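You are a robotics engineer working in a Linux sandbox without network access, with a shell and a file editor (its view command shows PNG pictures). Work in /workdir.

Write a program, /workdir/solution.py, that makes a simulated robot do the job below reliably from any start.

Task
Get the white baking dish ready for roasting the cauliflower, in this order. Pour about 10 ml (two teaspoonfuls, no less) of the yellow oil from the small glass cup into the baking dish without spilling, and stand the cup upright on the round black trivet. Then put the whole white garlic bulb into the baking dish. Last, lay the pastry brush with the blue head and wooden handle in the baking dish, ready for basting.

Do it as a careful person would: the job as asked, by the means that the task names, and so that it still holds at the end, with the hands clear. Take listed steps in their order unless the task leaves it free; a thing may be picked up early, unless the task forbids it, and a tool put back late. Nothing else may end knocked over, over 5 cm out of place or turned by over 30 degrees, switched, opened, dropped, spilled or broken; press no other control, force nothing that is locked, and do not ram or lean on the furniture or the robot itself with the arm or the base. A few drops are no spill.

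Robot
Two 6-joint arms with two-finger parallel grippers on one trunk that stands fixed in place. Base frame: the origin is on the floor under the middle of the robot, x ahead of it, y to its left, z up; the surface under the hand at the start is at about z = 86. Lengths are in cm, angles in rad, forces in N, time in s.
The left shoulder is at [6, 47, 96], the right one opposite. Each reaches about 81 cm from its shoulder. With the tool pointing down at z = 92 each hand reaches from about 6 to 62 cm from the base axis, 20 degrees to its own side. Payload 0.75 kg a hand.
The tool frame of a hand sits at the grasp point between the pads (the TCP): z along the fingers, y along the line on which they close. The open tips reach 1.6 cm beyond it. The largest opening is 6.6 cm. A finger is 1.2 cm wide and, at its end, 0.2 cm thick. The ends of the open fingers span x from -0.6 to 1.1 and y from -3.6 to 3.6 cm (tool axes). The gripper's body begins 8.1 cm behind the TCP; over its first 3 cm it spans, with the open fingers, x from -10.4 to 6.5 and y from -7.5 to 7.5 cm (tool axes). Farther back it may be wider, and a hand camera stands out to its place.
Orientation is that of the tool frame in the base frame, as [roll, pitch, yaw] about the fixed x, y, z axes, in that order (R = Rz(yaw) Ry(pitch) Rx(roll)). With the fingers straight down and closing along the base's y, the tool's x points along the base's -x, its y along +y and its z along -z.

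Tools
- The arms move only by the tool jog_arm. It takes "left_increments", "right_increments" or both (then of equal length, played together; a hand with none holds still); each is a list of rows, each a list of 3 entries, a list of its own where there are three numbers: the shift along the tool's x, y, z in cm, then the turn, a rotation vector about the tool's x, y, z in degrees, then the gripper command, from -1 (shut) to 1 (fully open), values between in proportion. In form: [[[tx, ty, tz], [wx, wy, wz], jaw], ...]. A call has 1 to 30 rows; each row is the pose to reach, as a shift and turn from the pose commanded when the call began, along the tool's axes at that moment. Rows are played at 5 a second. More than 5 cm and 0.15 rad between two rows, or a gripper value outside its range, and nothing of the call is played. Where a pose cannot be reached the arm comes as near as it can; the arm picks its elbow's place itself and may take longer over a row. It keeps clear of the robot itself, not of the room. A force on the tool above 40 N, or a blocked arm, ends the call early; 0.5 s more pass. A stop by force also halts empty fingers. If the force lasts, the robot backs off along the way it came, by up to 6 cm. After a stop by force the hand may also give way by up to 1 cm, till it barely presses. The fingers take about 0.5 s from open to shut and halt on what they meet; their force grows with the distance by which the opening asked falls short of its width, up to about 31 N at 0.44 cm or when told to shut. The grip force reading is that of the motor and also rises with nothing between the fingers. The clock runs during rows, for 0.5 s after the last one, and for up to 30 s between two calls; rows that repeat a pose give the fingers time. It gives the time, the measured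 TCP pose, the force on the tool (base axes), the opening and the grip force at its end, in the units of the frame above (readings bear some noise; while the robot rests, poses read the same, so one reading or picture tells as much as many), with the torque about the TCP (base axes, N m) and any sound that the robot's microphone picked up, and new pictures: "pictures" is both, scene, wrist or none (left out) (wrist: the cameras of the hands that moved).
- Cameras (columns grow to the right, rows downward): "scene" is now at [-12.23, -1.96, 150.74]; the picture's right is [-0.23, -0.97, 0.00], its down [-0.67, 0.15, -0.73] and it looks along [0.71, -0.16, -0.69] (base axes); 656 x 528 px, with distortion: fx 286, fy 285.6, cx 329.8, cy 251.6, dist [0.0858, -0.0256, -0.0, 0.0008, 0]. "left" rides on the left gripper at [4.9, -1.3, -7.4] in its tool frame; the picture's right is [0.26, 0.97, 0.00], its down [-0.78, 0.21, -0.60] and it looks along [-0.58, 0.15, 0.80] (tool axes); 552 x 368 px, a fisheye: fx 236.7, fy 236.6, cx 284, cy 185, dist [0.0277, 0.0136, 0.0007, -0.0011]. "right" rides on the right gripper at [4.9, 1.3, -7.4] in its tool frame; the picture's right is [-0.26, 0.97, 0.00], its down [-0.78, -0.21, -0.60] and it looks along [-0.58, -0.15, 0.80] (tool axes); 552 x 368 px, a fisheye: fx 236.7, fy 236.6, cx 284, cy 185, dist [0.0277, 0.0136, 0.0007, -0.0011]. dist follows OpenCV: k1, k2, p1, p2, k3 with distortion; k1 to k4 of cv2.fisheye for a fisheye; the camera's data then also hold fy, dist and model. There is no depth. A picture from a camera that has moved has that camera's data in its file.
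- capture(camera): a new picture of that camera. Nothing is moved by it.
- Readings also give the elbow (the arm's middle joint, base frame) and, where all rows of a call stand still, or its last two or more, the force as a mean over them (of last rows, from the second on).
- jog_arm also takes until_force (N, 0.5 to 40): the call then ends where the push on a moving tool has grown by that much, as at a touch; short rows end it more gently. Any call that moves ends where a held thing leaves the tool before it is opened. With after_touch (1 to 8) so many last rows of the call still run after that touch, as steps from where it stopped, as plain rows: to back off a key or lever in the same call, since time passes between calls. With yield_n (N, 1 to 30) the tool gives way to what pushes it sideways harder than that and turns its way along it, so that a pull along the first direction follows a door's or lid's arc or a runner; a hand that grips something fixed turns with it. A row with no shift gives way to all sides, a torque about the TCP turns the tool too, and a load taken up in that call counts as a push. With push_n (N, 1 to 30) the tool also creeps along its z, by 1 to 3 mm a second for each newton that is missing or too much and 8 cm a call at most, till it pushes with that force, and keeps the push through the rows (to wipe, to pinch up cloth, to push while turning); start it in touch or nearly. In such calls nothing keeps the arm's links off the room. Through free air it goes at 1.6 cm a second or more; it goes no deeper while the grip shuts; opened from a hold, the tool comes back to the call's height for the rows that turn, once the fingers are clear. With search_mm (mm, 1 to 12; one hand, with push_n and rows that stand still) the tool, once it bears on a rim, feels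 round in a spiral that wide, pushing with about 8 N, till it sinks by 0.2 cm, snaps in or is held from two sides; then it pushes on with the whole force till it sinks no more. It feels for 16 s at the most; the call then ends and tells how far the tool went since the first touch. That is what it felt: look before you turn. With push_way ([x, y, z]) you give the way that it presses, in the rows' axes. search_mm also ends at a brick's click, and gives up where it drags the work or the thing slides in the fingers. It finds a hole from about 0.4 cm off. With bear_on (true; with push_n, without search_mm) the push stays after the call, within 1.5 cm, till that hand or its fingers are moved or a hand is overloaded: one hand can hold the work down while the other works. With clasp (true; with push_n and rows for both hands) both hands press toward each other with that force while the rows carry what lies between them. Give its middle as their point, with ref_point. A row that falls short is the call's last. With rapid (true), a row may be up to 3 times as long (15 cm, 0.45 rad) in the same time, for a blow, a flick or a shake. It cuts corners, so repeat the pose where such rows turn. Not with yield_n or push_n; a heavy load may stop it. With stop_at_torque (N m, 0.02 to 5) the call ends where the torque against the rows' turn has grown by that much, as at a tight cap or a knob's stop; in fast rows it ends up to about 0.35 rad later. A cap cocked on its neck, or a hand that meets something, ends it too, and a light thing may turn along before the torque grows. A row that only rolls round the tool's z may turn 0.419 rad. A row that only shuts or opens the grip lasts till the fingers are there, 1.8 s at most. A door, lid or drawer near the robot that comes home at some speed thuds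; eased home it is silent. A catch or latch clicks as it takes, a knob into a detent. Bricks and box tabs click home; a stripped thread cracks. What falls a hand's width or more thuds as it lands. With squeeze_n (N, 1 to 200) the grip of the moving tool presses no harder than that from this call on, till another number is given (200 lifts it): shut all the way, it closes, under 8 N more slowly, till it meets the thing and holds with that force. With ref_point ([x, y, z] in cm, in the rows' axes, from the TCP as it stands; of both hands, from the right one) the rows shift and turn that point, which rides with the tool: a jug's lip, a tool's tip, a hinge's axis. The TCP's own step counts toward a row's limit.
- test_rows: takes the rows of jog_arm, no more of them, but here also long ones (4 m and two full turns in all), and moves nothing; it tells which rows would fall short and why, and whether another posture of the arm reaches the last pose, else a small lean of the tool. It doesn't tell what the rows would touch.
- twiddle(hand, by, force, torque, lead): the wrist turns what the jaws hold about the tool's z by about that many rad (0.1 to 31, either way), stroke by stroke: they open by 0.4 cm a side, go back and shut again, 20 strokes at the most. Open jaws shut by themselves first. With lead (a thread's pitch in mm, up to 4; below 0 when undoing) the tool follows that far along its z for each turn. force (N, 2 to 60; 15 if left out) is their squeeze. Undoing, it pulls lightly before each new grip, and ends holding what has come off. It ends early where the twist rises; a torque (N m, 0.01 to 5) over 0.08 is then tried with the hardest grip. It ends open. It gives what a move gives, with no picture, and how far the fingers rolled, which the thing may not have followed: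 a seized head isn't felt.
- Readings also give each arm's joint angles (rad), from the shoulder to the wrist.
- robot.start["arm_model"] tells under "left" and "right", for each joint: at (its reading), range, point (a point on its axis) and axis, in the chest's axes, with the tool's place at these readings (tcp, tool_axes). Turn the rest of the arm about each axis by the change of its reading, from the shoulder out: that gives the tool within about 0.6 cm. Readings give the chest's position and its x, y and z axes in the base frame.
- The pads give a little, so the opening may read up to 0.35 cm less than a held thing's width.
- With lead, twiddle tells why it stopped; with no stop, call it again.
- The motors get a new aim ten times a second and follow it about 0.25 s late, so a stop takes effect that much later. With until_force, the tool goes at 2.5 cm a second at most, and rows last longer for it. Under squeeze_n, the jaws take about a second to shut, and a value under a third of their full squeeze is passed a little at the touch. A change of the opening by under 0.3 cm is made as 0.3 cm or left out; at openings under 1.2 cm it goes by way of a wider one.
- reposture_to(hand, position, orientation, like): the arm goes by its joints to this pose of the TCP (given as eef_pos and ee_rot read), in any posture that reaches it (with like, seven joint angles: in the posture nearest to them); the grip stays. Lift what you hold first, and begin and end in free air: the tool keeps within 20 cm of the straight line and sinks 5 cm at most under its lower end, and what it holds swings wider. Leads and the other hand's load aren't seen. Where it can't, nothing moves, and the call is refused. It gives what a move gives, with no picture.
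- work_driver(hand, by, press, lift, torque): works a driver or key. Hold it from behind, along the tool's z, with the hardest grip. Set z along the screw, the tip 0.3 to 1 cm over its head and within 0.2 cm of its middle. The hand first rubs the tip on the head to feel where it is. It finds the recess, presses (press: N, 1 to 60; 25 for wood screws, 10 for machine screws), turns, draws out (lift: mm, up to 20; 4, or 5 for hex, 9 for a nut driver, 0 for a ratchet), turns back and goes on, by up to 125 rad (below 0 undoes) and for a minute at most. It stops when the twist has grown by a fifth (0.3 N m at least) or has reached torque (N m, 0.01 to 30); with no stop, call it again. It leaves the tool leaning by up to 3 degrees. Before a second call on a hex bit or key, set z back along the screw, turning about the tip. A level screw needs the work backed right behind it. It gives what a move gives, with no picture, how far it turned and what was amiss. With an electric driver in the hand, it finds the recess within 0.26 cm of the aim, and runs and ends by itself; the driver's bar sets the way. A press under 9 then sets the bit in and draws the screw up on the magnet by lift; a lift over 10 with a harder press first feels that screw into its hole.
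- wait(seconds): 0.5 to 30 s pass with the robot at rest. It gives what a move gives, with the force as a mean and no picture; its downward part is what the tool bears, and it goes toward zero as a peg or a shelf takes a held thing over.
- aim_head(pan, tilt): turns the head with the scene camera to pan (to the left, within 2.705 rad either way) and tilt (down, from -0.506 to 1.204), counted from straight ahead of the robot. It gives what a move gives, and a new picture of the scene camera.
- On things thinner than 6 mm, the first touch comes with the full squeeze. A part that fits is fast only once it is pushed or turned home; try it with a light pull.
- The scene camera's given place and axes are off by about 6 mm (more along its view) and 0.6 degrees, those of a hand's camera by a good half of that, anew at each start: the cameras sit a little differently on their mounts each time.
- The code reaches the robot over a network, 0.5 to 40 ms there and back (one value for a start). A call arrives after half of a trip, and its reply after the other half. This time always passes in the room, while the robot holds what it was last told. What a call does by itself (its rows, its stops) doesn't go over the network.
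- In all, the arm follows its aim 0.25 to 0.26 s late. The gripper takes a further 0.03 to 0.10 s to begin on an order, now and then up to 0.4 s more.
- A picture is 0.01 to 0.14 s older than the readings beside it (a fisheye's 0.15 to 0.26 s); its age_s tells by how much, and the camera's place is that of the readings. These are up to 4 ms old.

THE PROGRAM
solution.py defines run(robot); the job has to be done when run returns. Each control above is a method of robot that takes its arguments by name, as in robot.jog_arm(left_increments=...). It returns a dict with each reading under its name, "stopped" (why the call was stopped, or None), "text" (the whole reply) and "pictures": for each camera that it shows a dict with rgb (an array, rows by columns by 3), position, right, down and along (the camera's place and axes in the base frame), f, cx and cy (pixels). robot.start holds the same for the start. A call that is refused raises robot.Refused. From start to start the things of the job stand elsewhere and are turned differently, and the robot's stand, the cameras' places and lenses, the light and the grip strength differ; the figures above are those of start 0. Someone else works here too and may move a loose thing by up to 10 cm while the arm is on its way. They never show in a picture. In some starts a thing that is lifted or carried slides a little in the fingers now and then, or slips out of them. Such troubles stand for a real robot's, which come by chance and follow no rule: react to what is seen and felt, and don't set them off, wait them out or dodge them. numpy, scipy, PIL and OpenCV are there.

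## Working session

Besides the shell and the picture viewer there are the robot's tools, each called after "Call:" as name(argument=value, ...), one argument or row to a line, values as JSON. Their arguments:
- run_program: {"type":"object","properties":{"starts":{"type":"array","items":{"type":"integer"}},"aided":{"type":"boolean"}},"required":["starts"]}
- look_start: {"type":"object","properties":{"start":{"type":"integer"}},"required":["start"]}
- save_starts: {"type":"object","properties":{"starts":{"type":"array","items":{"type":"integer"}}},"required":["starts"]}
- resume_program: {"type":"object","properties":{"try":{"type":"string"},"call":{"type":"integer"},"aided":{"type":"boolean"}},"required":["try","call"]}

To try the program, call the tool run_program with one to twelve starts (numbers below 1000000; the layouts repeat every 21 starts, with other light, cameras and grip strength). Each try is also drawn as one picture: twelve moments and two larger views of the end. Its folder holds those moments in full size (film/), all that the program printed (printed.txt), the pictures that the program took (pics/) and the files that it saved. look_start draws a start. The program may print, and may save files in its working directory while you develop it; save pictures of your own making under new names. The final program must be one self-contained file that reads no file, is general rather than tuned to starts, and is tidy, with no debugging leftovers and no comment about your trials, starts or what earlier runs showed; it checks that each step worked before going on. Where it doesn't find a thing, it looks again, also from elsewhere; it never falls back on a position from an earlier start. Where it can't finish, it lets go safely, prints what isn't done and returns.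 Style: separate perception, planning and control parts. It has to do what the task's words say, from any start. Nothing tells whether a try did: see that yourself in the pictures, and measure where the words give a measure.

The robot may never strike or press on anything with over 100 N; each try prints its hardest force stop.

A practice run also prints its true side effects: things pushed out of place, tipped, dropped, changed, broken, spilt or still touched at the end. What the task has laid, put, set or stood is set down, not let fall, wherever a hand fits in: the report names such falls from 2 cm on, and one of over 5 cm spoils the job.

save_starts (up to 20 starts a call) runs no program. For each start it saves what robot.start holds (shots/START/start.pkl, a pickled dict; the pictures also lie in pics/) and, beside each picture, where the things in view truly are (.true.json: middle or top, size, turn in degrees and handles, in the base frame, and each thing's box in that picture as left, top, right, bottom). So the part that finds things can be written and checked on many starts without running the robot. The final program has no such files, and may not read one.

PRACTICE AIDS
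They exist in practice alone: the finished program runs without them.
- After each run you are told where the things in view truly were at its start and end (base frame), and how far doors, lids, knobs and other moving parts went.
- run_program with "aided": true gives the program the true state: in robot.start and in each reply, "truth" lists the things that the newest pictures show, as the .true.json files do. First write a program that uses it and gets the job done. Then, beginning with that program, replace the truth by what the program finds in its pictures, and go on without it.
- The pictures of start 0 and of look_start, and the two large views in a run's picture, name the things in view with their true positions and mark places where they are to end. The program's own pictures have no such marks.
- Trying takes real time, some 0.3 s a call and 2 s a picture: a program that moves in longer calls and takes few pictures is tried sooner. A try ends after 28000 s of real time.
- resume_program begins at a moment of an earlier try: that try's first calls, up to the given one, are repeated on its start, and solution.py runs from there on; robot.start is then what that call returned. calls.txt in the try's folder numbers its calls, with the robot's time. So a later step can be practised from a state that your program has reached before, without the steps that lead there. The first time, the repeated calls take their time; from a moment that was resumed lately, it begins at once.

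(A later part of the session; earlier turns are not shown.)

Call:
run_program(
  starts=[1001,1002,1003,1004,1005,1006,1007,1008,1009,1010,1011,1012],
)

```text
start 1001: the program ran to its end; ended at 280 s after 168 calls; force stops 1, the hardest at 40 N; side effects: none; picture: runs/037_start1001/film.png
truly, at the start (base frame, cm): glass oil cup middle [79.3, -28.6, 88.2], turned 169.0 degrees; baking dish middle [43.0, -6.0, 88.7], turned -90.0 degrees; trivet middle [55.8, -42.8, 86.9], turned 82.0 degrees; garlic bulb middle [34.0, -36.9, 88.6], turned -95.0 degrees; pastry brush middle [37.1, 20.7, 86.6], turned -38.0 degrees; hot plate dial middle [64.4, 50.5, 89.2], turned to -0.0 degrees (shut 0.0, open -240.0); seasoning dish middle [63.2, -26.8, 87.2], turned -91.0 degrees; steel pot middle [78.5, 53.5, 99.9], turned -90.0 degrees; pepper dish middle [63.8, -14.8, 87.2], turned -90.0 degrees; hot plate middle [78.4, 53.5, 89.7], turned -90.0 degrees
truly, at the end (base frame, cm): glass oil cup middle [56.6, -42.6, 90.0], turned 163.0 degrees; baking dish middle [43.0, -6.0, 88.7], turned -90.0 degrees; trivet middle [55.8, -42.8, 86.9], turned 82.0 degrees; garlic bulb middle [46.7, -11.3, 89.2], turned -74.0 degrees; pastry brush middle [38.9, -6.6, 87.2], turned 91.0 degrees; hot plate dial middle [64.4, 50.5, 89.2], turned to -0.0 degrees (shut 0.0, open -240.0); teaspoon middle [62.5, -63.0, 86.7], turned -86.0 degrees
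truly, parts that move: hot plate dial turns from 0 (shut) to -240 (open) degrees: -0 at the start, -0 to -0 on the way, -0 at the end
Poured about 11.5 ml.
Done.

start 1002: the program ran to its end; ended at 279 s after 167 calls; force stops 0; side effects: none; picture: runs/037_start1002/film.png
truly, at the start (base frame, cm): glass oil cup middle [66.6, -20.1, 88.2], turned 88.0 degrees; baking dish middle [37.3, -4.0, 88.7], turned -179.0 degrees; trivet middle [32.9, -43.5, 86.9], turned -135.0 degrees; garlic bulb middle [33.4, -24.8, 88.6], turned 71.0 degrees; pastry brush middle [39.1, 24.6, 86.6], turned 133.0 degrees; hot plate dial middle [59.4, 55.5, 89.2], turned to -0.0 degrees (shut 0.0, open -240.0); seasoning dish middle [58.2, -21.8, 87.2], turned -91.0 degrees; pepper dish middle [58.8, -9.8, 87.2], turned -90.0 degrees
truly, at the end (base frame, cm): glass oil cup middle [33.3, -43.8, 90.0], turned 37.0 degrees; baking dish middle [37.3, -4.0, 88.7], turned -179.0 degrees; trivet middle [32.9, -43.5, 86.9], turned -134.0 degrees; garlic bulb middle [31.1, -7.7, 89.2], turned 91.0 degrees; pastry brush middle [37.0, 0.4, 87.2], turned 179.0 degrees; hot plate dial middle [59.4, 55.5, 89.2], turned to -0.0 degrees (shut 0.0, open -240.0); teaspoon middle [57.5, -58.0, 86.7], turned -86.0 degrees; steel pot middle [73.5, 58.5, 99.9], turned -90.0 degrees; whisk middle [68.0, -71.5, 88.3], turned 2.0 degrees; hot plate middle [73.4, 58.5, 89.7], turned -90.0 degrees
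truly, parts that move: hot plate dial turns from 0 (shut) to -240 (open) degrees: -0 at the start, -0 to -0 on the way, -0 at the end
Poured about 11.8 ml.
Done.

start 1003: the program ran to its end; ended at 277 s after 162 calls; force stops 0; side effects: none; picture: runs/037_start1003/film.png
truly, at the start (base frame, cm): glass oil cup middle [69.1, -18.2, 88.2], turned -83.0 degrees; baking dish middle [37.0, 3.0, 88.7], turned -83.0 degrees; trivet middle [31.5, -34.7, 86.9], turned -12.0 degrees; garlic bulb middle [32.3, -18.6, 88.6], turned -110.0 degrees; pastry brush middle [35.1, 34.5, 86.6], turned 74.0 degrees; seasoning dish middle [58.2, -16.9, 87.2], turned -91.0 degrees; salt dish middle [59.0, 6.0, 87.2], turned -91.0 degrees; pepper dish middle [58.8, -4.8, 87.2], turned -90.0 degrees
truly, at the end (base frame, cm): glass oil cup middle [32.0, -34.6, 90.0], turned -120.0 degrees; baking dish middle [37.0, 3.0, 88.7], turned -83.0 degrees; trivet middle [31.5, -34.7, 86.9], turned -12.0 degrees; garlic bulb middle [40.8, -2.7, 89.2], turned -105.0 degrees; pastry brush middle [32.0, 2.0, 87.2], turned 96.0 degrees; hot plate dial middle [59.4, 60.5, 89.2], turned to -0.0 degrees (shut 0.0, open -240.0); teaspoon middle [57.5, -53.0, 86.7], turned -86.0 degrees; whisk middle [68.0, -66.5, 88.3], turned 2.0 degrees; steel pot middle [73.5, 63.5, 99.9], turned -90.0 degrees
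truly, parts that move: hot plate dial turns from 0 (shut) to -240 (open) degrees: -0 at the start, -0 to -0 on the way, -0 at the end
Poured about 11.5 ml.
Done.

start 1004: the program ran to its end; ended at 269 s after 161 calls; force stops 0; side effects: none; picture: runs/037_start1004/film.png
truly, at the start (base frame, cm): glass oil cup middle [69.6, -21.9, 88.2], turned 53.0 degrees; baking dish middle [36.2, 0.2, 88.7], turned -107.0 degrees; trivet middle [32.3, -42.0, 86.9], turned -129.0 degrees; garlic bulb middle [42.5, -23.4, 88.6], turned -31.0 degrees; pastry brush middle [37.6, 25.2, 86.6], turned -176.0 degrees; seasoning dish middle [58.2, -21.9, 87.2], turned -91.0 degrees; pepper dish middle [58.8, -9.8, 87.2], turned -90.0 degrees; salt dish middle [59.0, 1.0, 87.2], turned -91.0 degrees
truly, at the end (base frame, cm): glass oil cup middle [32.9, -42.3, 90.0], turned -12.0 degrees; baking dish middle [36.2, 0.2, 88.7], turned -107.0 degrees; trivet middle [32.3, -42.0, 86.9], turned -129.0 degrees; garlic bulb middle [37.5, -6.5, 89.2], turned -17.0 degrees; pastry brush middle [32.3, 2.7, 87.2], turned 73.0 degrees; hot plate dial middle [59.4, 55.5, 89.2], turned to -0.0 degrees (shut 0.0, open -240.0); teaspoon middle [57.5, -58.0, 86.7], turned -86.0 degrees; steel pot middle [73.5, 58.5, 99.9], turned -90.0 degrees; whisk middle [68.0, -71.5, 88.3], turned 2.0 degrees
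truly, parts that move: hot plate dial turns from 0 (shut) to -240 (open) degrees: -0 at the start, -0 to -0 on the way, -0 at the end
Poured about 11.8 ml.
Done.

start 1005: the program ran to its end; ended at 306 s after 179 calls; force stops 0; side effects: none; picture: runs/037_start1005/film.png
truly, at the start (base frame, cm): glass oil cup middle [79.2, -24.2, 88.2], turned -17.0 degrees; baking dish middle [39.2, -10.1, 88.7], turned 99.0 degrees; trivet middle [59.8, -42.4, 86.9], turned -84.0 degrees; garlic bulb middle [42.3, -36.9, 88.6], turned 171.0 degrees; pastry brush middle [50.9, 26.5, 86.6], turned 103.0 degrees; hot plate dial middle [64.4, 50.5, 89.2], turned to -0.0 degrees (shut 0.0, open -240.0); seasoning dish middle [63.2, -26.8, 87.2], turned -91.0 degrees; steel pot middle [78.5, 53.5, 99.9], turned -90.0 degrees; pepper dish middle [63.8, -14.8, 87.2], turned -90.0 degrees; hot plate middle [78.4, 53.5, 89.7], turned -90.0 degrees
truly, at the end (base frame, cm): glass oil cup middle [60.5, -42.3, 90.0], turned -35.0 degrees; baking dish middle [39.2, -10.1, 88.7], turned 99.0 degrees; trivet middle [59.8, -42.4, 86.9], turned -84.0 degrees; garlic bulb middle [42.1, -3.3, 89.2], turned -159.0 degrees; pastry brush middle [50.9, 26.5, 86.6], turned 103.0 degrees; hot plate dial middle [64.4, 50.5, 89.2], turned to -0.0 degrees (shut 0.0, open -240.0); teaspoon middle [62.5, -63.0, 86.7], turned -86.0 degrees
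truly, parts that move: hot plate dial turns from 0 (shut) to -240 (open) degrees: -0 at the start, -0 to -0 on the way, -0 at the end
Poured about 11.4 ml.
Setback: the brush is no longer where it was.
Setback: the brush is no longer where it was.
Setback: the brush is no longer where it was.
Setback: the brush is no longer where it was.
Setback: the brush is no longer where it was.
Not done: lay the brush in the dish.

start 1006: the program ran to its end; ended at 274 s after 166 calls; force stops 0; side effects: none; picture: runs/037_start1006/film.png
truly, at the start (base frame, cm): glass oil cup middle [68.0, -27.0, 88.2], turned -26.0 degrees; baking dish middle [38.6, -11.2, 88.7], turned 1.0 degrees; trivet middle [40.0, -48.2, 86.9], turned -26.0 degrees; garlic bulb middle [29.5, -28.8, 88.6], turned 69.0 degrees; pastry brush middle [51.3, 18.1, 86.6], turned 171.0 degrees; hot plate dial middle [59.4, 50.5, 89.2], turned to -0.0 degrees (shut 0.0, open -240.0); seasoning dish middle [58.2, -26.8, 87.2], turned -91.0 degrees; pepper dish middle [58.8, -14.8, 87.2], turned -90.0 degrees
truly, at the end (base frame, cm): glass oil cup middle [40.3, -48.4, 90.0], turned -39.0 degrees; baking dish middle [38.6, -11.1, 88.7], turned 1.0 degrees; trivet middle [40.0, -48.2, 86.9], turned -26.0 degrees; garlic bulb middle [32.7, -14.4, 89.2], turned 82.0 degrees; pastry brush middle [38.3, -6.9, 87.2], turned 179.0 degrees; hot plate dial middle [59.4, 50.5, 89.2], turned to -0.0 degrees (shut 0.0, open -240.0); teaspoon middle [57.5, -63.0, 86.7], turned -86.0 degrees; steel pot middle [73.5, 53.5, 99.9], turned -90.0 degrees
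truly, parts that move: hot plate dial turns from 0 (shut) to -240 (open) degrees: -0 at the start, -0 to -0 on the way, -0 at the end
Poured about 11.2 ml.
Done.

start 1007: the program ran to its end; ended at 275 s after 161 calls; force stops 0; side effects: none; picture: runs/037_start1007/film.png
truly, at the start (base frame, cm): glass oil cup middle [67.1, -15.8, 88.2], turned 178.0 degrees; baking dish middle [36.3, 2.3, 88.7], turned -167.0 degrees; trivet middle [48.9, -36.4, 86.9], turned 173.0 degrees; garlic bulb middle [30.0, -20.8, 88.6], turned -27.0 degrees; pastry brush middle [48.2, 24.9, 86.6], turned -8.0 degrees; seasoning dish middle [58.2, -21.9, 87.2], turned -91.0 degrees; salt dish middle [59.0, 1.0, 87.2], turned -91.0 degrees; pepper dish middle [58.8, -9.8, 87.2], turned -90.0 degrees
truly, at the end (base frame, cm): glass oil cup middle [49.5, -36.2, 90.0], turned 173.0 degrees; baking dish middle [36.3, 2.3, 88.7], turned -167.0 degrees; trivet middle [48.9, -36.4, 86.9], turned 173.0 degrees; garlic bulb middle [31.3, -1.9, 89.2], turned -16.0 degrees; pastry brush middle [35.5, 6.7, 87.2], turned 12.0 degrees; hot plate dial middle [59.4, 55.5, 89.2], turned to -0.0 degrees (shut 0.0, open -240.0); teaspoon middle [57.5, -58.0, 86.7], turned -86.0 degrees; steel pot middle [73.5, 58.5, 99.9], turned -90.0 degrees; whisk middle [68.0, -71.5, 88.3], turned 2.0 degrees
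truly, parts that move: hot plate dial turns from 0 (shut) to -240 (open) degrees: -0 at the start, -0 to -0 on the way, -0 at the end
Poured about 11.7 ml.
Done.

start 1008: the program ran to its end; ended at 273 s after 162 calls; force stops 0; side effects: none; picture: runs/037_start1008/film.png
truly, at the start (base frame, cm): glass oil cup middle [78.0, -29.3, 88.2], turned 175.0 degrees; baking dish middle [35.4, -1.8, 88.7], turned -171.0 degrees; trivet middle [35.0, -48.8, 86.9], turned 35.0 degrees; garlic bulb middle [34.1, -29.1, 88.6], turned 96.0 degrees; pastry brush middle [46.0, 23.8, 86.6], turned -42.0 degrees; hot plate dial middle [59.4, 50.5, 89.2], turned to -0.0 degrees (shut 0.0, open -240.0); seasoning dish middle [58.2, -26.8, 87.2], turned -91.0 degrees; steel pot middle [73.5, 53.5, 99.9], turned -90.0 degrees; pepper dish middle [58.8, -14.8, 87.2], turned -90.0 degrees; hot plate middle [73.4, 53.5, 89.7], turned -90.0 degrees; salt dish middle [59.0, -4.0, 87.2], turned -91.0 degrees
truly, at the end (base frame, cm): glass oil cup middle [35.5, -48.9, 90.0], turned -145.0 degrees; baking dish middle [35.4, -1.8, 88.7], turned -171.0 degrees; trivet middle [35.0, -48.8, 86.9], turned 35.0 degrees; garlic bulb middle [41.0, -4.2, 89.2], turned 115.0 degrees; pastry brush middle [34.1, 2.0, 87.2], turned 8.0 degrees; hot plate dial middle [59.4, 50.5, 89.2], turned to -0.0 degrees (shut 0.0, open -240.0); teaspoon middle [57.5, -63.0, 86.7], turned -86.0 degrees; steel pot middle [73.5, 53.5, 99.9], turned -90.0 degrees; hot plate middle [73.4, 53.5, 89.7], turned -90.0 degrees
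truly, parts that move: hot plate dial turns from 0 (shut) to -240 (open) degrees: -0 at the start, -0 to -0 on the way, -0 at the end
Poured about 12.1 ml.
Done.

start 1009: the program ran to its end; ended at 272 s after 159 calls; force stops 0; side effects: none; picture: runs/037_start1009/film.png
truly, at the start (base frame, cm): glass oil cup middle [75.5, -28.5, 88.2], turned 64.0 degrees; baking dish middle [38.0, -6.0, 88.7], turned -90.0 degrees; trivet middle [54.5, -41.7, 86.9], turned 79.0 degrees; garlic bulb middle [38.2, -35.6, 88.6], turned -128.0 degrees; pastry brush middle [40.0, 20.0, 86.6], turned -10.0 degrees; salt dish middle [59.0, -4.0, 87.2], turned -91.0 degrees; seasoning dish middle [58.2, -26.8, 87.2], turned -91.0 degrees; pepper dish middle [58.8, -14.8, 87.2], turned -90.0 degrees
truly, at the end (base frame, cm): glass oil cup middle [55.0, -41.8, 90.0], turned 66.0 degrees; baking dish middle [38.0, -6.0, 88.7], turned -90.0 degrees; trivet middle [54.5, -41.7, 86.9], turned 79.0 degrees; garlic bulb middle [41.2, -11.8, 89.2], turned -103.0 degrees; pastry brush middle [33.5, -6.4, 87.2], turned 90.0 degrees; hot plate dial middle [59.4, 50.5, 89.2], turned to -0.0 degrees (shut 0.0, open -240.0); teaspoon middle [57.5, -63.0, 86.7], turned -86.0 degrees; steel pot middle [73.5, 53.5, 99.9], turned -90.0 degrees
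truly, parts that move: hot plate dial turns from 0 (shut) to -240 (open) degrees: -0 at the start, -0 to -0 on the way, -0 at the end
Poured about 13.5 ml.
Done.

start 1010: the program ran to its end; ended at 283 s after 168 calls; force stops 0; side effects: none; picture: runs/037_start1010/film.png
truly, at the start (base frame, cm): glass oil cup middle [73.3, -22.0, 88.2], turned -168.0 degrees; baking dish middle [33.3, -1.5, 88.7], turned -101.0 degrees; trivet middle [39.5, -45.3, 86.9], turned -45.0 degrees; garlic bulb middle [37.6, -23.1, 88.6], turned -83.0 degrees; pastry brush middle [39.5, 22.9, 86.6], turned -163.0 degrees; seasoning dish middle [58.2, -21.8, 87.2], turned -91.0 degrees; pepper dish middle [58.8, -9.8, 87.2], turned -90.0 degrees; salt dish middle [59.0, 1.0, 87.2], turned -91.0 degrees
truly, at the end (base frame, cm): glass oil cup middle [39.9, -45.4, 90.0], turned 170.0 degrees; baking dish middle [33.3, -1.5, 88.7], turned -101.0 degrees; trivet middle [39.5, -45.3, 86.9], turned -45.0 degrees; garlic bulb middle [35.1, -8.3, 89.2], turned -83.0 degrees; pastry brush middle [28.5, -0.6, 87.2], turned 79.0 degrees; hot plate dial middle [59.4, 55.5, 89.2], turned to -0.0 degrees (shut 0.0, open -240.0); teaspoon middle [57.5, -58.0, 86.7], turned -86.0 degrees; steel pot middle [73.5, 58.5, 99.9], turned -90.0 degrees; whisk middle [68.0, -71.5, 88.3], turned 2.0 degrees
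truly, parts that move: hot plate dial turns from 0 (shut) to -240 (open) degrees: -0 at the start, -0 to -0 on the way, -0 at the end
Poured about 11.5 ml.
Done.

start 1011: the program ran to its end; ended at 281 s after 166 calls; force stops 0; side effects: none; picture: runs/037_start1011/film.png
truly, at the start (base frame, cm): glass oil cup middle [73.1, -24.3, 88.2], turned -148.0 degrees; baking dish middle [37.9, -0.7, 88.7], turned -86.0 degrees; trivet middle [54.7, -42.9, 86.9], turned -177.0 degrees; garlic bulb middle [38.2, -35.4, 88.6], turned 175.0 degrees; pastry brush middle [46.8, 27.6, 86.6], turned -155.0 degrees; salt dish middle [59.0, -4.0, 87.2], turned -91.0 degrees; teaspoon middle [57.5, -63.0, 86.7], turned -86.0 degrees; pepper dish middle [58.8, -14.8, 87.2], turned -90.0 degrees
truly, at the end (base frame, cm): glass oil cup middle [55.1, -43.5, 90.0], turned -144.0 degrees; baking dish middle [37.9, -0.7, 88.7], turned -86.0 degrees; trivet middle [54.7, -42.9, 86.9], turned -177.0 degrees; garlic bulb middle [41.4, -6.4, 89.2], turned -156.0 degrees; pastry brush middle [33.2, -1.2, 87.2], turned 93.0 degrees; hot plate dial middle [59.4, 50.5, 89.2], turned to -0.0 degrees (shut 0.0, open -240.0); teaspoon middle [57.5, -63.0, 86.7], turned -86.0 degrees; steel pot middle [73.5, 53.5, 99.9], turned -90.0 degrees; hot plate middle [73.4, 53.5, 89.7], turned -90.0 degrees
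truly, parts that move: hot plate dial turns from 0 (shut) to -240 (open) degrees: -0 at the start, -0 to -0 on the way, -0 at the end
Poured about 11.3 ml.
Done.

start 1012: the program ran to its end; ended at 308 s after 178 calls; force stops 0; side effects: none; picture: runs/037_start1012/film.png
truly, at the start (base frame, cm): glass oil cup middle [74.1, -18.3, 88.2], turned 172.0 degrees; baking dish middle [35.5, 10.4, 88.7], turned -174.0 degrees; trivet middle [36.5, -36.1, 86.9], turned 33.0 degrees; garlic bulb middle [35.8, -16.8, 88.6], turned -123.0 degrees; pastry brush middle [47.6, 36.7, 86.6], turned 139.0 degrees; teaspoon middle [57.5, -53.0, 86.7], turned -86.0 degrees; salt dish middle [59.0, 6.0, 87.2], turned -91.0 degrees; pepper dish middle [58.8, -4.8, 87.2], turned -90.0 degrees
truly, at the end (base frame, cm): glass oil cup middle [37.2, -36.3, 90.0], turned -133.0 degrees; baking dish middle [35.5, 10.4, 88.7], turned -174.0 degrees; trivet middle [36.5, -36.1, 86.9], turned 33.0 degrees; garlic bulb middle [30.4, 6.1, 89.2], turned -103.0 degrees; pastry brush middle [34.8, 14.3, 87.2], turned 5.0 degrees; teaspoon middle [57.5, -53.0, 86.7], turned -86.0 degrees; hot plate dial middle [59.4, 60.5, 89.2], turned to -0.0 degrees (shut 0.0, open -240.0); whisk middle [68.0, -66.5, 88.3], turned 2.0 degrees; steel pot middle [73.5, 63.5, 99.9], turned -90.0 degrees
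truly, parts that move: hot plate dial turns from 0 (shut) to -240 (open) degrees: -0 at the start, -0 to -0 on the way, -0 at the end
Poured about 12.4 ml.
Setback: the brush is no longer where it was.
Done.
```

```bash
cd /workdir/dev; grep "find_brush [sw]" ../runs/036_start86/log.txt | cut -c1-70 | head -4; python marg.py '037_*' | cut -c1-170
```

```text
    find_brush s [39.88 22.94 86.  ] yaw -163 tilt 0.0 q0.72 0.1s | tr
    find_brush w [40.08 22.98 86.  ] yaw -164 tilt 0.0 q0.76 0.2s | tr
    find_brush w None q0.00 0.0s | true None 
    find_brush s [33.16 29.07 86.  ] yaw -164 tilt 0.0 q0.76 0.1s | tr
cup guess 12 med 0.89 low ['0.85 037_1008#35', '0.87 037_1011#35', '0.87 037_1002#35'] MISS []
cup ring 36 med 0.56 low ['0.43 037_1001#39', '0.46 037_1009#39', '0.50 037_1007#39'] MISS []
dish fullness 64 med 0.98 low ['0.85 037_1008#161', '0.88 037_1006#165', '0.88 037_1012#177'] MISS []
find_brush_s0 17 med 0.57 low ['0.51 037_1005#160', '0.51 037_1005#167', '0.51 037_1005#146'] MISS []
find_brush_s2 11 med 0.70 low ['0.66 037_1003#162', '0.68 037_1011#166', '0.69 037_1009#159'] MISS []
find_brush_w1 28 med 0.76 low ['0.70 037_1008#149', '0.71 037_1008#147', '0.72 037_1003#150'] MISS ['0.12 037_1005#149', '0.08 037_1005#156', '0.11 037_1005#163', '0.10 0
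find_cup_w1 36 med 0.65 low ['0.45 037_1001#39', '0.50 037_1009#39', '0.52 037_1007#39'] MISS []
find_cup_w2 12 med 0.50 low ['0.45 037_1001#125', '0.46 037_1007#118', '0.47 037_1004#117'] MISS []
find_dish_s 64 med 0.29 low ['0.19 037_1012#148', '0.20 037_1004#160', '0.21 037_1004#141'] MISS []
find_garlic_in_dish_s 12 med 0.60 low ['0.50 037_1003#143', '0.52 037_1012#149', '0.53 037_1008#142'] MISS []
find_garlic_w 36 med 0.72 low ['0.59 037_1005#132', '0.61 037_1012#137', '0.63 037_1001#134'] MISS []
find_held_cup_w 60 med 0.50 low ['0.31 037_1009#104', '0.34 037_1001#112', '0.37 037_1001#51'] MISS []
find_trivet_s 36 med 0.65 low ['0.50 037_1003#112', '0.53 037_1010#116', '0.53 037_1010#123'] MISS []
garlic guess 12 med 0.54 low ['0.43 037_1007#35', '0.47 037_1002#35', '0.49 037_1008#35'] MISS []
```

```bash
cd /workdir; ls runs | tail -30; cat dev/lib.py; wc -l dev/src/*.py
```

```text
035_start63
035_start65
035_start67
035_start70
035_start72
035_start73
036_start75
036_start76
036_start77
036_start78
036_start79
036_start80
036_start81
036_start82
036_start83
036_start84
036_start85
036_start86
037_start1001
037_start1002
037_start1003
037_start1004
037_start1005
037_start1006
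037_start1007
037_start1008
037_start1009
037_start1010
037_start1011
037_start1012
import glob,pickle,sys,time,json,os
for _f in sorted(glob.glob('/workdir/dev/src/*.py')): exec(compile(open(_f).read(),_f,'exec'))
np.set_printoptions(precision=2,suppress=True,linewidth=200)
def records(run,name='rec.pkl'):
    f=open(f'/workdir/runs/{run}/{name}','rb'); out=[]
    while True:
        try: out.append(pickle.load(f))
        except (EOFError,pickle.UnpicklingError): return out
def truth(rep,name):
    for t in rep.get('truth',[]):
        if t['name']==name: return t
def viewof(rep,name):
    return name,Camera(rep['pictures'][name]),None if name=='scene' else np.array(rep[name+'_joint angles'])[JOINTS]
def tile(ims,cols,out='v.png'):
    ims=[np.clip(i if i.ndim==3 else np.dstack([i]*3),0,255).astype(np.uint8) for i in ims]
    h=max(i.shape[0] for i in ims);w=max(i.shape[1] for i in ims)
    ims=[cv2.copyMakeBorder(i,0,h-i.shape[0],0,w-i.shape[1],0) for i in ims]
    while len(ims)%cols: ims.append(np.zeros_like(ims[0]))
    cv2.imwrite(out,np.vstack([np.hstack(ims[i:i+cols]) for i in range(0,len(ims),cols)])[...,::-1])
def survey(run):
    """calibrated views of a run: list of (tag,name,camera,truths,call)"""
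    R=records(run); st=R[0][4]; K={h:Kinematics(st,h) for h in ('right','left')}; cal=Calibration(K)
    caps=[];last={}
    for n,name,tag,kw,rep in R:
        last={**last,**rep}
        if name=='capture': caps.append((n,tag,kw['camera'],last))
    f=f'/workdir/runs/{run}/cal.npy'
    if os.path.exists(f): cal.values=np.load(f)
    else:
        print(run,cal.fit([viewof(rep,c) for n,tag,c,rep in caps if tag=='cal'])); np.save(f,cal.values)
    out=[];T={}
    for n,tag,c,rep in caps:
        v=viewof(rep,c); v[1].pose=cal.true_pose(*v); T={**T,**{t['name']:t for t in rep.get('truth',[])}}
        if c!='scene': v[1].tool=K[c].forward(v[2]+cal.joint_offsets(c))
        out.append((tag,c,v[1],T,n))
    return out
def runs(pat): return sorted((os.path.basename(d) for d in glob.glob('/workdir/runs/'+pat)),key=lambda r:(r[:3],int(r.split('start')[1])))
def finds(run):
    return records(run,'finds.pkl')
def dots(im,c,pts,col=(255,0,0),s=1):
    for u in c.project(pts): cv2.circle(im,(int(u[0]*s),int(u[1]*s)),1,col,-1)
def label(im,t): cv2.putText(im,str(t),(5,22),0,0.7,(255,0,0),2); return im
  195 dev/src/a_geometry.py
  267 dev/src/b_camera.py
  288 dev/src/c_finders.py
  289 dev/src/d_planning.py
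  186 dev/src/e_control.py
  381 dev/src/f_job.py
 1606 total
```

```bash
cd /workdir/dev; cat src/a_geometry.py src/b_camera.py
```

```text
"""Pour oil into the baking dish, stand the cup on the trivet, add the garlic and the brush.

Parts, from top to bottom: geometry, perception, planning, control, the job.
Lengths are in cm, in the robot's base frame. Angles are in degrees, joint angles in rad.
"""
import math
from dataclasses import dataclass
from functools import cached_property
from itertools import product

import cv2
import numpy as np
from scipy.optimize import least_squares
from scipy.signal import fftconvolve
from scipy.spatial.transform import Rotation

TABLE_Z = 86.0
TABLE_X, TABLE_Y = (20.0, 92.0), (-75.0, 60.0)  # the part of the table that is searched

CUP_HEIGHT = 4.4
CUP_RADIUS = 4.0
CUP_RIM_RADIUS = 3.87
CUP_RIM_HEIGHT = 4.3
CUP_WALL_SLANT = 10.0
CUP_PROFILE = np.array([[0.0, 2.0], [0.5, 2.55], [1.0, 2.95], [2.0, 3.45], [3.0, 3.75], [4.4, 4.0]])  # height, radius
DISH_HALF_SIZE = np.array([13.1, 11.0])
DISH_HALF_SPAN = np.array([15.5, 11.0])  # with its handles
DISH_CORNER_RADIUS = 3.8
DISH_HEIGHT = 5.5
DISH_RIM_Z = TABLE_Z + DISH_HEIGHT
DISH_FLOOR_Z = TABLE_Z + 0.6
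OIL_FILM = 0.218  # depth of the puddle that running oil makes on the dish's floor
TRIVET_RADIUS = 9.0
TRIVET_TOP_Z = TABLE_Z + 1.8
GARLIC_RADIUS = 2.8
GARLIC_HEIGHT = 5.1
GARLIC_WAIST = 2.0  # height of its widest part
BRUSH_LENGTH = 20.6
BRUSH_HEAD_LENGTH = 6.0
BRUSH_THICKNESS = 1.1
FINGER_CORNERS = np.array([[0.8, 3.42, 1.6], [0.8, -3.42, 1.6]])  # of the open fingertips, in the tool frame


class Setback(Exception):
    """Something went wrong that another attempt may put right."""


# ======================================================================================
# Geometry
# ======================================================================================

UP = np.array([0.0, 0.0, 1.0])
FINGERS_DOWN = np.diag([-1.0, 1.0, -1.0])
JOINTS = [0, 1, 3, 4, 5, 6]


def rotation(vector):
    return Rotation.from_rotvec(vector).as_matrix()


def rotation_vector(matrix):
    return Rotation.from_matrix(matrix).as_rotvec()


def turn(axis, degrees):
    axis = np.eye(3)["xyz".index(axis)] if isinstance(axis, str) else axis
    return rotation(axis * math.radians(degrees))


def heading(degrees):
    return np.array([math.cos(math.radians(degrees)), math.sin(math.radians(degrees)), 0.0])


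def bearing(vector):
    return math.degrees(math.atan2(vector[1], vector[0]))


def wrapped(degrees, period=360.0):
    return (degrees + period / 2) % period - period / 2


def at_height(xy, z):
    xy = np.asarray(xy, float)[..., :2]
    return np.concatenate([xy, np.full(xy.shape[:-1] + (1,), float(z))], -1)


def apart(a, b):
    """Horizontal distance."""
    return float(np.hypot(a[0] - b[0], a[1] - b[1]))


def circle(radius, count):
    angles = np.linspace(0, 2 * np.pi, count, endpoint=False)
    return radius * np.stack([np.cos(angles), np.sin(angles), 0 * angles], -1)


def cup_surface(margin=0.0):
    """Points on the cup's outside, in its frame: the origin is in the middle of the rim, and z points up."""
    rings = [circle(radius + margin, 24) + (height - CUP_RIM_HEIGHT) * UP for height, radius in CUP_PROFILE]
    return np.concatenate(rings)


def orthonormal(matrix):
    u, _, vt = np.linalg.svd(np.asarray(matrix, float))
    return u @ vt


@dataclass
class Pose:
    position: np.ndarray
    axes: np.ndarray

    def __matmul__(self, other):
        return Pose(self.position + self.axes @ other.position, self.axes @ other.axes)

    def inverse(self):
        return Pose(-self.axes.T @ self.position, self.axes.T)

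    def place(self, points):
        return np.asarray(points, float) @ self.axes.T + self.position

    def shifted(self, shift):
        return Pose(self.position + shift, self.axes)

    def nudged(self, change):
        """Shifted by change[:3] and turned by change[3:] (rad), along its own axes."""
        return self @ Pose(np.asarray(change[:3]), rotation(change[3:]))

    def toward(self, other, share):
        swing = rotation_vector(other.axes @ self.axes.T)
        return Pose(self.position + share * (other.position - self.position), rotation(share * swing) @ self.axes)

    def gap(self, other):
        """Distance (cm) and angle (rad) to another pose."""
        return (np.linalg.norm(other.position - self.position),
                np.linalg.norm(rotation_vector(other.axes @ self.axes.T)))


def lying_at(xy, yaw, z=TABLE_Z):
    return Pose(at_height(xy, z), turn("z", yaw))


def inside_dish(dish, points, half_size=DISH_HALF_SIZE):
    """How far points lie inside the dish's outline, counted up to the radius of its corners."""
    flat = np.abs(dish.inverse().place(points)[..., :2]) - half_size + DISH_CORNER_RADIUS
    return DISH_CORNER_RADIUS - np.linalg.norm(np.maximum(flat, 0), axis=-1)


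class Kinematics:
    """The six joints of one arm, from the model that the robot reports."""

    def __init__(self, start, hand):
        model, chest = start["arm_model"][hand], np.array(start["chest position"])
        self.rest = np.array(model["at"])[JOINTS]
        self.limits = np.array(model["range"])[JOINTS]
        self.points = np.array(model["point"])[JOINTS] + chest
        axes = np.array(model["axis"])[JOINTS]
        self.axes = axes / np.linalg.norm(axes, axis=1, keepdims=True)
        self.tool = Pose(np.array(model["tcp"]) + chest, orthonormal(np.array(model["tool_axes"]).T))
        self.shoulder = self.points[1]

    def chain(self, joints):
        """The tool's pose, and a point and the axis of each joint."""
        frame, points, axes = Pose(np.zeros(3), np.eye(3)), [], []
        for point, axis, swing in zip(self.points, self.axes, rotation(self.axes * (joints - self.rest)[:, None])):
            points.append(frame.place(point))
            axes.append(frame.axes @ axis)
            frame = frame @ Pose(point - swing @ point, swing)
        return frame @ self.tool, np.array(points), np.array(axes)

    def forward(self, joints):
        return self.chain(joints)[0]

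    def inverse(self, pose, seed):
        """The joint angles near the seed that reach the pose, or None."""
        joints = np.array(seed, float)
        for _ in range(50):
            tool, points, axes = self.chain(joints)
            error = np.r_[pose.position - tool.position, 20 * rotation_vector(pose.axes @ tool.axes.T)]
            if np.abs(error).max() < 0.005:
                inside = (joints > self.limits[:, 0] + 0.02) & (joints < self.limits[:, 1] - 0.02)
                return joints if inside.all() else None
            jacobian = np.r_[np.cross(axes, tool.position - points).T, 20 * axes.T]
            step = np.linalg.solve(jacobian.T @ jacobian + 0.05 * np.eye(6), jacobian.T @ error)
            joints += step * min(1.0, 0.3 / np.abs(step).max())
        return None

    def posture(self, pose):
        """The joint angles for a pose with the elbow up and the wrist bent down, or None."""
        wrist = pose.position - 20 * pose.axes[:, 2]
        seed = np.array([math.radians(bearing(wrist - self.shoulder)) * self.axes[0, 2], 0.2, 1.5, 0.0, 1.0, 0.0])
        tool, _, axes = self.chain(seed)
        seed[5] = rotation_vector(pose.axes @ tool.axes.T) @ axes[5]
        return self.inverse(pose, seed)


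# ======================================================================================
# Perception: cameras and their calibration
# ======================================================================================

BLACK = 58.0
GREEN_AXIS = np.float32([-0.62, 1.0, -0.38])


class Camera:
    """One picture with its lens and its place."""

    def __init__(self, picture):
        self.rgb = np.asarray(picture["rgb"])[..., :3].astype(np.float32)
        self.reported = Pose(np.array(picture["position"], float),
                             orthonormal(np.array([picture["right"], picture["down"], picture["along"]]).T))
        self.pose = self.reported
        self.focal = np.array([picture["f"], picture.get("fy", picture["f"])])
        self.centre = np.array([picture["cx"], picture["cy"]])
        self.dist = np.array(picture.get("dist", np.zeros(5)), float)
        self.fisheye = picture.get("model") == "fisheye"

    def project(self, points):
        """Pixels of base-frame points."""
        return self.pixels(self.pose.inverse().place(points))

    def pixels(self, points):
        """Pixels of points in the camera's own frame; those that the lens cannot see land outside the picture."""
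        x, y, z = np.moveaxis(points, -1, 0)
        k, radius = self.dist, np.hypot(x, y) + 1e-9
        angle = np.arctan2(radius, z)
        if self.fisheye:
            a2 = angle ** 2
            scale = angle * (1 + a2 * (k[0] + a2 * (k[1] + a2 * (k[2] + a2 * k[3])))) / radius
            u, v = x * scale, y * scale
        else:
            a, b = x / np.maximum(z, 1e-3), y / np.maximum(z, 1e-3)
            r2 = a * a + b * b
            gain = 1 + r2 * (k[0] + r2 * (k[1] + r2 * k[4]))
            u = a * gain + 2 * k[2] * a * b + k[3] * (r2 + 2 * a * a)
            v = b * gain + k[2] * (r2 + 2 * b * b) + 2 * k[3] * a * b
        return np.where((angle < 1.08)[..., None], np.stack([u, v], -1) * self.focal + self.centre, -99.0)

    def sample(self, image, points, outside=0.0):
        """The values of an image of this camera where it sees the points (an array of rows by columns by 3)."""
        pixels = self.project(points).astype(np.float32)
        return cv2.remap(image, pixels[..., 0], pixels[..., 1], cv2.INTER_LINEAR,
                         borderMode=cv2.BORDER_CONSTANT, borderValue=(outside,) * 4)

    def covered(self, points):
        """The pixels within the outline of a convex body."""
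        mask = np.zeros(self.rgb.shape[:2], np.uint8)
        return cv2.fillConvexPoly(mask, cv2.convexHull(self.project(points).astype(np.int32)), 1) > 0

    def crossing(self, points, z):
        """Where the lines of sight to the points pass that height."""
        sight = self.pose.position - points
        return points + sight * (z - points[..., 2:]) / sight[..., 2:]

    @cached_property
    def wood(self):
        """The log colour of the table's wood."""
        table = np.log(self.sample(self.rgb, Grid(TABLE_X, TABLE_Y, 1.0).points(TABLE_Z)).reshape(-1, 3) + 8)
        table = table[np.argsort(table.sum(1))]
        table = table[min(np.searchsorted(table.mean(1), math.log(BLACK + 8)), len(table) - 10):]
        return table[int(0.35 * len(table)):int(0.6 * len(table))].mean(0)

    @cached_property
    def tones(self):
        """Log colours, counted from that of the wood."""
        return np.log(self.rgb + 8) - self.wood

    @cached_property
    def black(self):
        """The pixels on and beside black things, such as the robot itself."""
        return eroded(blurred(self.rgb.max(2), 1.0) > BLACK, 5) == 0

    @cached_property
    def bright(self):
        """Zero on the wood, and about 0.8 on white things even in an overexposed picture."""
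        headroom = math.log(255 + 8) - float(self.wood.mean())
        return self.tones.mean(2) * 0.8 / min(max(headroom, 0.3), 0.8)

    @cached_property
    def warm(self):
        """Above zero for orange and yellow, below for blue."""
        return self.tones[..., 0] - self.tones[..., 2]

    @cached_property
    def green(self):
        """About zero for all shades of the wood, above for olive and green."""
        return self.tones @ GREEN_AXIS

    @cached_property
    def yellow(self):
        """The share of blue that is missing: zero on white, high on the oil."""
        return blurred(1 - self.rgb[..., 2] / (self.rgb[..., :2].mean(2) + 1), 0.7)


class Grid:
    """A top view of a part of the table: rows run toward the robot, columns to its right."""

    def __init__(self, x_range, y_range, cell):
        self.corner, self.cell = np.array([x_range[1], y_range[1]], float), cell
        rows, columns = np.meshgrid(np.arange(round((x_range[1] - x_range[0]) / cell) + 1),
                                    np.arange(round((y_range[1] - y_range[0]) / cell) + 1), indexing="ij")
        self.xy = self.to_table(np.stack([rows, columns], -1))

    @classmethod
    def around(cls, centre, half, cell):
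        return cls((centre[0] - half, centre[0] + half), (centre[1] - half, centre[1] + half), cell)

    def to_table(self, cells):
        return self.corner - np.asarray(cells, float) * self.cell

    def points(self, z):
        return at_height(self.xy, z)


def softened(error, scale):
    """An error whose square grows only slowly beyond the scale."""
    return np.sign(error) * scale * np.sqrt(np.log1p((error / scale) ** 2))


def blurred(image, sigma):
    return cv2.GaussianBlur(image, (0, 0), sigma)


def eroded(mask, size):
    return cv2.erode(mask.astype(np.uint8), np.ones((size, size), np.uint8))


def largest_blob(mask):
    count, labels, stats, _ = cv2.connectedComponentsWithStats(mask.astype(np.uint8))
    return labels == 1 + stats[1:, cv2.CC_STAT_AREA].argmax() if count > 1 else labels > 0


def grain_map(camera, grid):
    """The wood grain seen from above, and where the camera sees it well."""
    grey = blurred(camera.rgb.mean(2), 1.5)
    points = grid.points(TABLE_Z)
    seen = camera.sample(grey, points)
    sight = points - camera.pose.position
    distance = np.linalg.norm(sight, axis=-1)
    steepness = -sight[..., 2] / distance
    sharp = (distance / camera.focal[0] / np.sqrt(steepness) < (0.26 if camera.fisheye else 0.5)) & (steepness > 0.33)
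    wood = np.percentile(seen[sharp & (seen > 0)], 60)
    bare = eroded((grey > 0.55 * wood) & (grey < 1.7 * wood), 7).astype(np.float32)
    valid = ((camera.sample(bare, points) > 0.99) & sharp).astype(np.float32)
    shade = camera.sample(np.log(camera.rgb + 8).mean(2), points) * valid
    fine, coarse = (blurred(shade, sigma) / (blurred(valid, sigma) + 1e-4) for sigma in (1, 5))
    return np.clip((fine - coarse) * valid, -0.08, 0.08), valid


def match_grain(first, second, reach, half=14, spacing=18):
    """Cells of two grain maps that show the same spot, as rows of four numbers."""
    usable = eroded(first[1], 2 * half + 1) & eroded(second[1], half)
    edge, found = half + reach, []
    for i, j in edge + spacing * np.argwhere(usable[edge:-edge:spacing, edge:-edge:spacing]):
        score = cv2.matchTemplate(second[0][i - edge:i + edge + 1, j - edge:j + edge + 1],
                                  first[0][i - half:i + half + 1, j - half:j + half + 1], cv2.TM_CCORR_NORMED)
        _, best, _, (x, y) = cv2.minMaxLoc(score)
        if best > 0.5 and 0 < x < 2 * reach and 0 < y < 2 * reach:
            fine = [0.5 * (a - b) / min(a + b - 2 * best, -1e-6)
                    for a, b in (score[[y - 1, y + 1], x], score[y, [x - 1, x + 1]])]
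            found.append([i, j, i + y - reach + fine[0], j + x - reach + fine[1]])
    found = np.array(found)
    if len(found) < 12:
        return None
    warp, agreeing = cv2.findHomography(found[:, :2], found[:, 2:], cv2.RANSAC, 1.5)
    return found[agreeing[:, 0] > 0] if warp is not None and agreeing.sum() >= 10 else None


def finger_corners(cameras, tool):
    """Pixels of the open fingers' two corners, from pictures of one hand camera; tool belongs to the first."""
    greys = [camera.rgb.mean(2) for camera in cameras]
    shade = np.median([grey / np.percentile(grey, 70) for grey in greys], 0).astype(np.float32)
    pixels = []
    for corner in FINGER_CORNERS:
        guess, beyond = cameras[0].project(tool.place([corner, corner + [0.3, -0.1 * np.sign(corner[1]), 0.3]]))
        patch = cv2.resize(cv2.getRectSubPix(shade, (50, 50), guess.tolist()), None, fx=4, fy=4,
                           interpolation=cv2.INTER_CUBIC)
        black = np.percentile(patch, 3)
        finger = largest_blob(patch < black + 0.5 * min(np.percentile(patch, 75) - black, 0.6))
        cells = np.argwhere(finger)[:, ::-1]
        outward = cells @ (beyond - guess) / np.linalg.norm(beyond - guess)
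        pixels.append(guess + (cells[outward > outward.max() - 2].mean(0) - 99.5) / 4)
    return np.array(pixels)


class Calibration:
    """How far the joint readings and the cameras' mounts are off.

    The table's grain has to lie at the same place in every picture, and each hand camera has to see
    its fingertips where they are; that fixes all the numbers.
    """

    SPANS = {"right": slice(0, 12), "left": slice(12, 24), "scene": slice(24, 30)}
    ARM_SPREAD = [0.03, 0.015, 0.015, 0.06, 0.04, 0.06] + [0.35] * 3 + [0.006] * 3
    SPREAD = np.array(2 * ARM_SPREAD + [0.6] * 3 + [0.01] * 3)

    def __init__(self, kinematics):
        self.kinematics = kinematics
        self.values = np.zeros(30)

    def joint_offsets(self, hand):
        return self.values[self.SPANS[hand]][:6]

    def true_pose(self, name, camera, joints, values=None):
        own = (self.values if values is None else values)[self.SPANS[name]]
        if name == "scene":
            return camera.reported.nudged(own)
        arm = self.kinematics[name]
        mount = arm.forward(joints).inverse() @ camera.reported
        return (arm.forward(joints + own[:6]) @ mount).nudged(own[6:])

    def fit(self, views):
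        """Fit to views, each (camera name, camera, joint readings). Gives the matches per camera name."""
        grid, corners = Grid((20, 100), (-80, 65), 0.15), {}
        self._place(views)
        for hand in self.kinematics:
            first = next(index for index, view in enumerate(views) if view[0] == hand)
            tool = self.kinematics[hand].forward(views[first][2] + self.joint_offsets(hand))
            corners[first] = finger_corners([camera for name, camera, _ in views if name == hand], tool)
        for reach, tolerance in ((30, 4.0), (12, 2.0), (5, 1.5)):
            owners, rays = self._matches(views, grid, reach)
            fit = least_squares(self._misfit, self.values, x_scale=self.SPREAD, max_nfev=25,
                                args=(views, owners, rays, corners, tolerance))
            self.values = fit.x
            self._place(views)
        good = np.abs(fit.fun[:2 * len(owners)]).reshape(-1, 2).max(1) < 1.0
        names = np.array([name for name, _, _ in views])[owners[good]]
        return {name: int((names == name).sum()) for name in self.SPANS}

    def _place(self, views):
        for name, camera, joints in views:
            camera.pose = self.true_pose(name, camera, joints)

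    @staticmethod
    def _matches(views, grid, reach):
        maps = [grain_map(camera, grid) for _, camera, _ in views]
        owners, rays = [np.zeros((0, 2), int)], [np.zeros((0, 2, 3))]
        for i in range(len(views)):
            for j in range(i):
                cells = match_grain(maps[i], maps[j], reach)
                if cells is not None:
                    spots = at_height(grid.to_table(cells.reshape(-1, 2, 2)), TABLE_Z)
                    owners.append(np.tile([i, j], (len(cells), 1)))
                    rays.append(np.stack([views[view][1].pose.inverse().place(spots[:, side])
                                          for side, view in enumerate((i, j))], 1))
        return np.concatenate(owners), np.concatenate(rays)

    def _misfit(self, values, views, owners, rays, corners, tolerance):
        poses = [self.true_pose(*view, values) for view in views]
        origins = np.array([pose.position for pose in poses])[owners]
        ways = np.einsum("nsij,nsj->nsi", np.array([pose.axes for pose in poses])[owners], rays)
        stretch = (TABLE_Z - origins[..., 2]) / ways[..., 2]
        spots = origins[..., :2] + ways[..., :2] * stretch[..., None]
        error = (spots[:, 0] - spots[:, 1]) / (0.08 * np.sqrt(np.abs(stretch.prod(1))))[:, None]
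        misfits = [softened(error, tolerance).ravel()]
        for index, pixels in corners.items():
            hand, camera, joints = views[index]
            tool = self.kinematics[hand].forward(joints + values[self.SPANS[hand]][:6])
            seen = camera.pixels(poses[index].inverse().place(tool.place(FINGER_CORNERS)))
            misfits.append(8 * softened(seen - pixels, 4.0).ravel())
        return np.concatenate(misfits + [3 * values / self.SPREAD])
```

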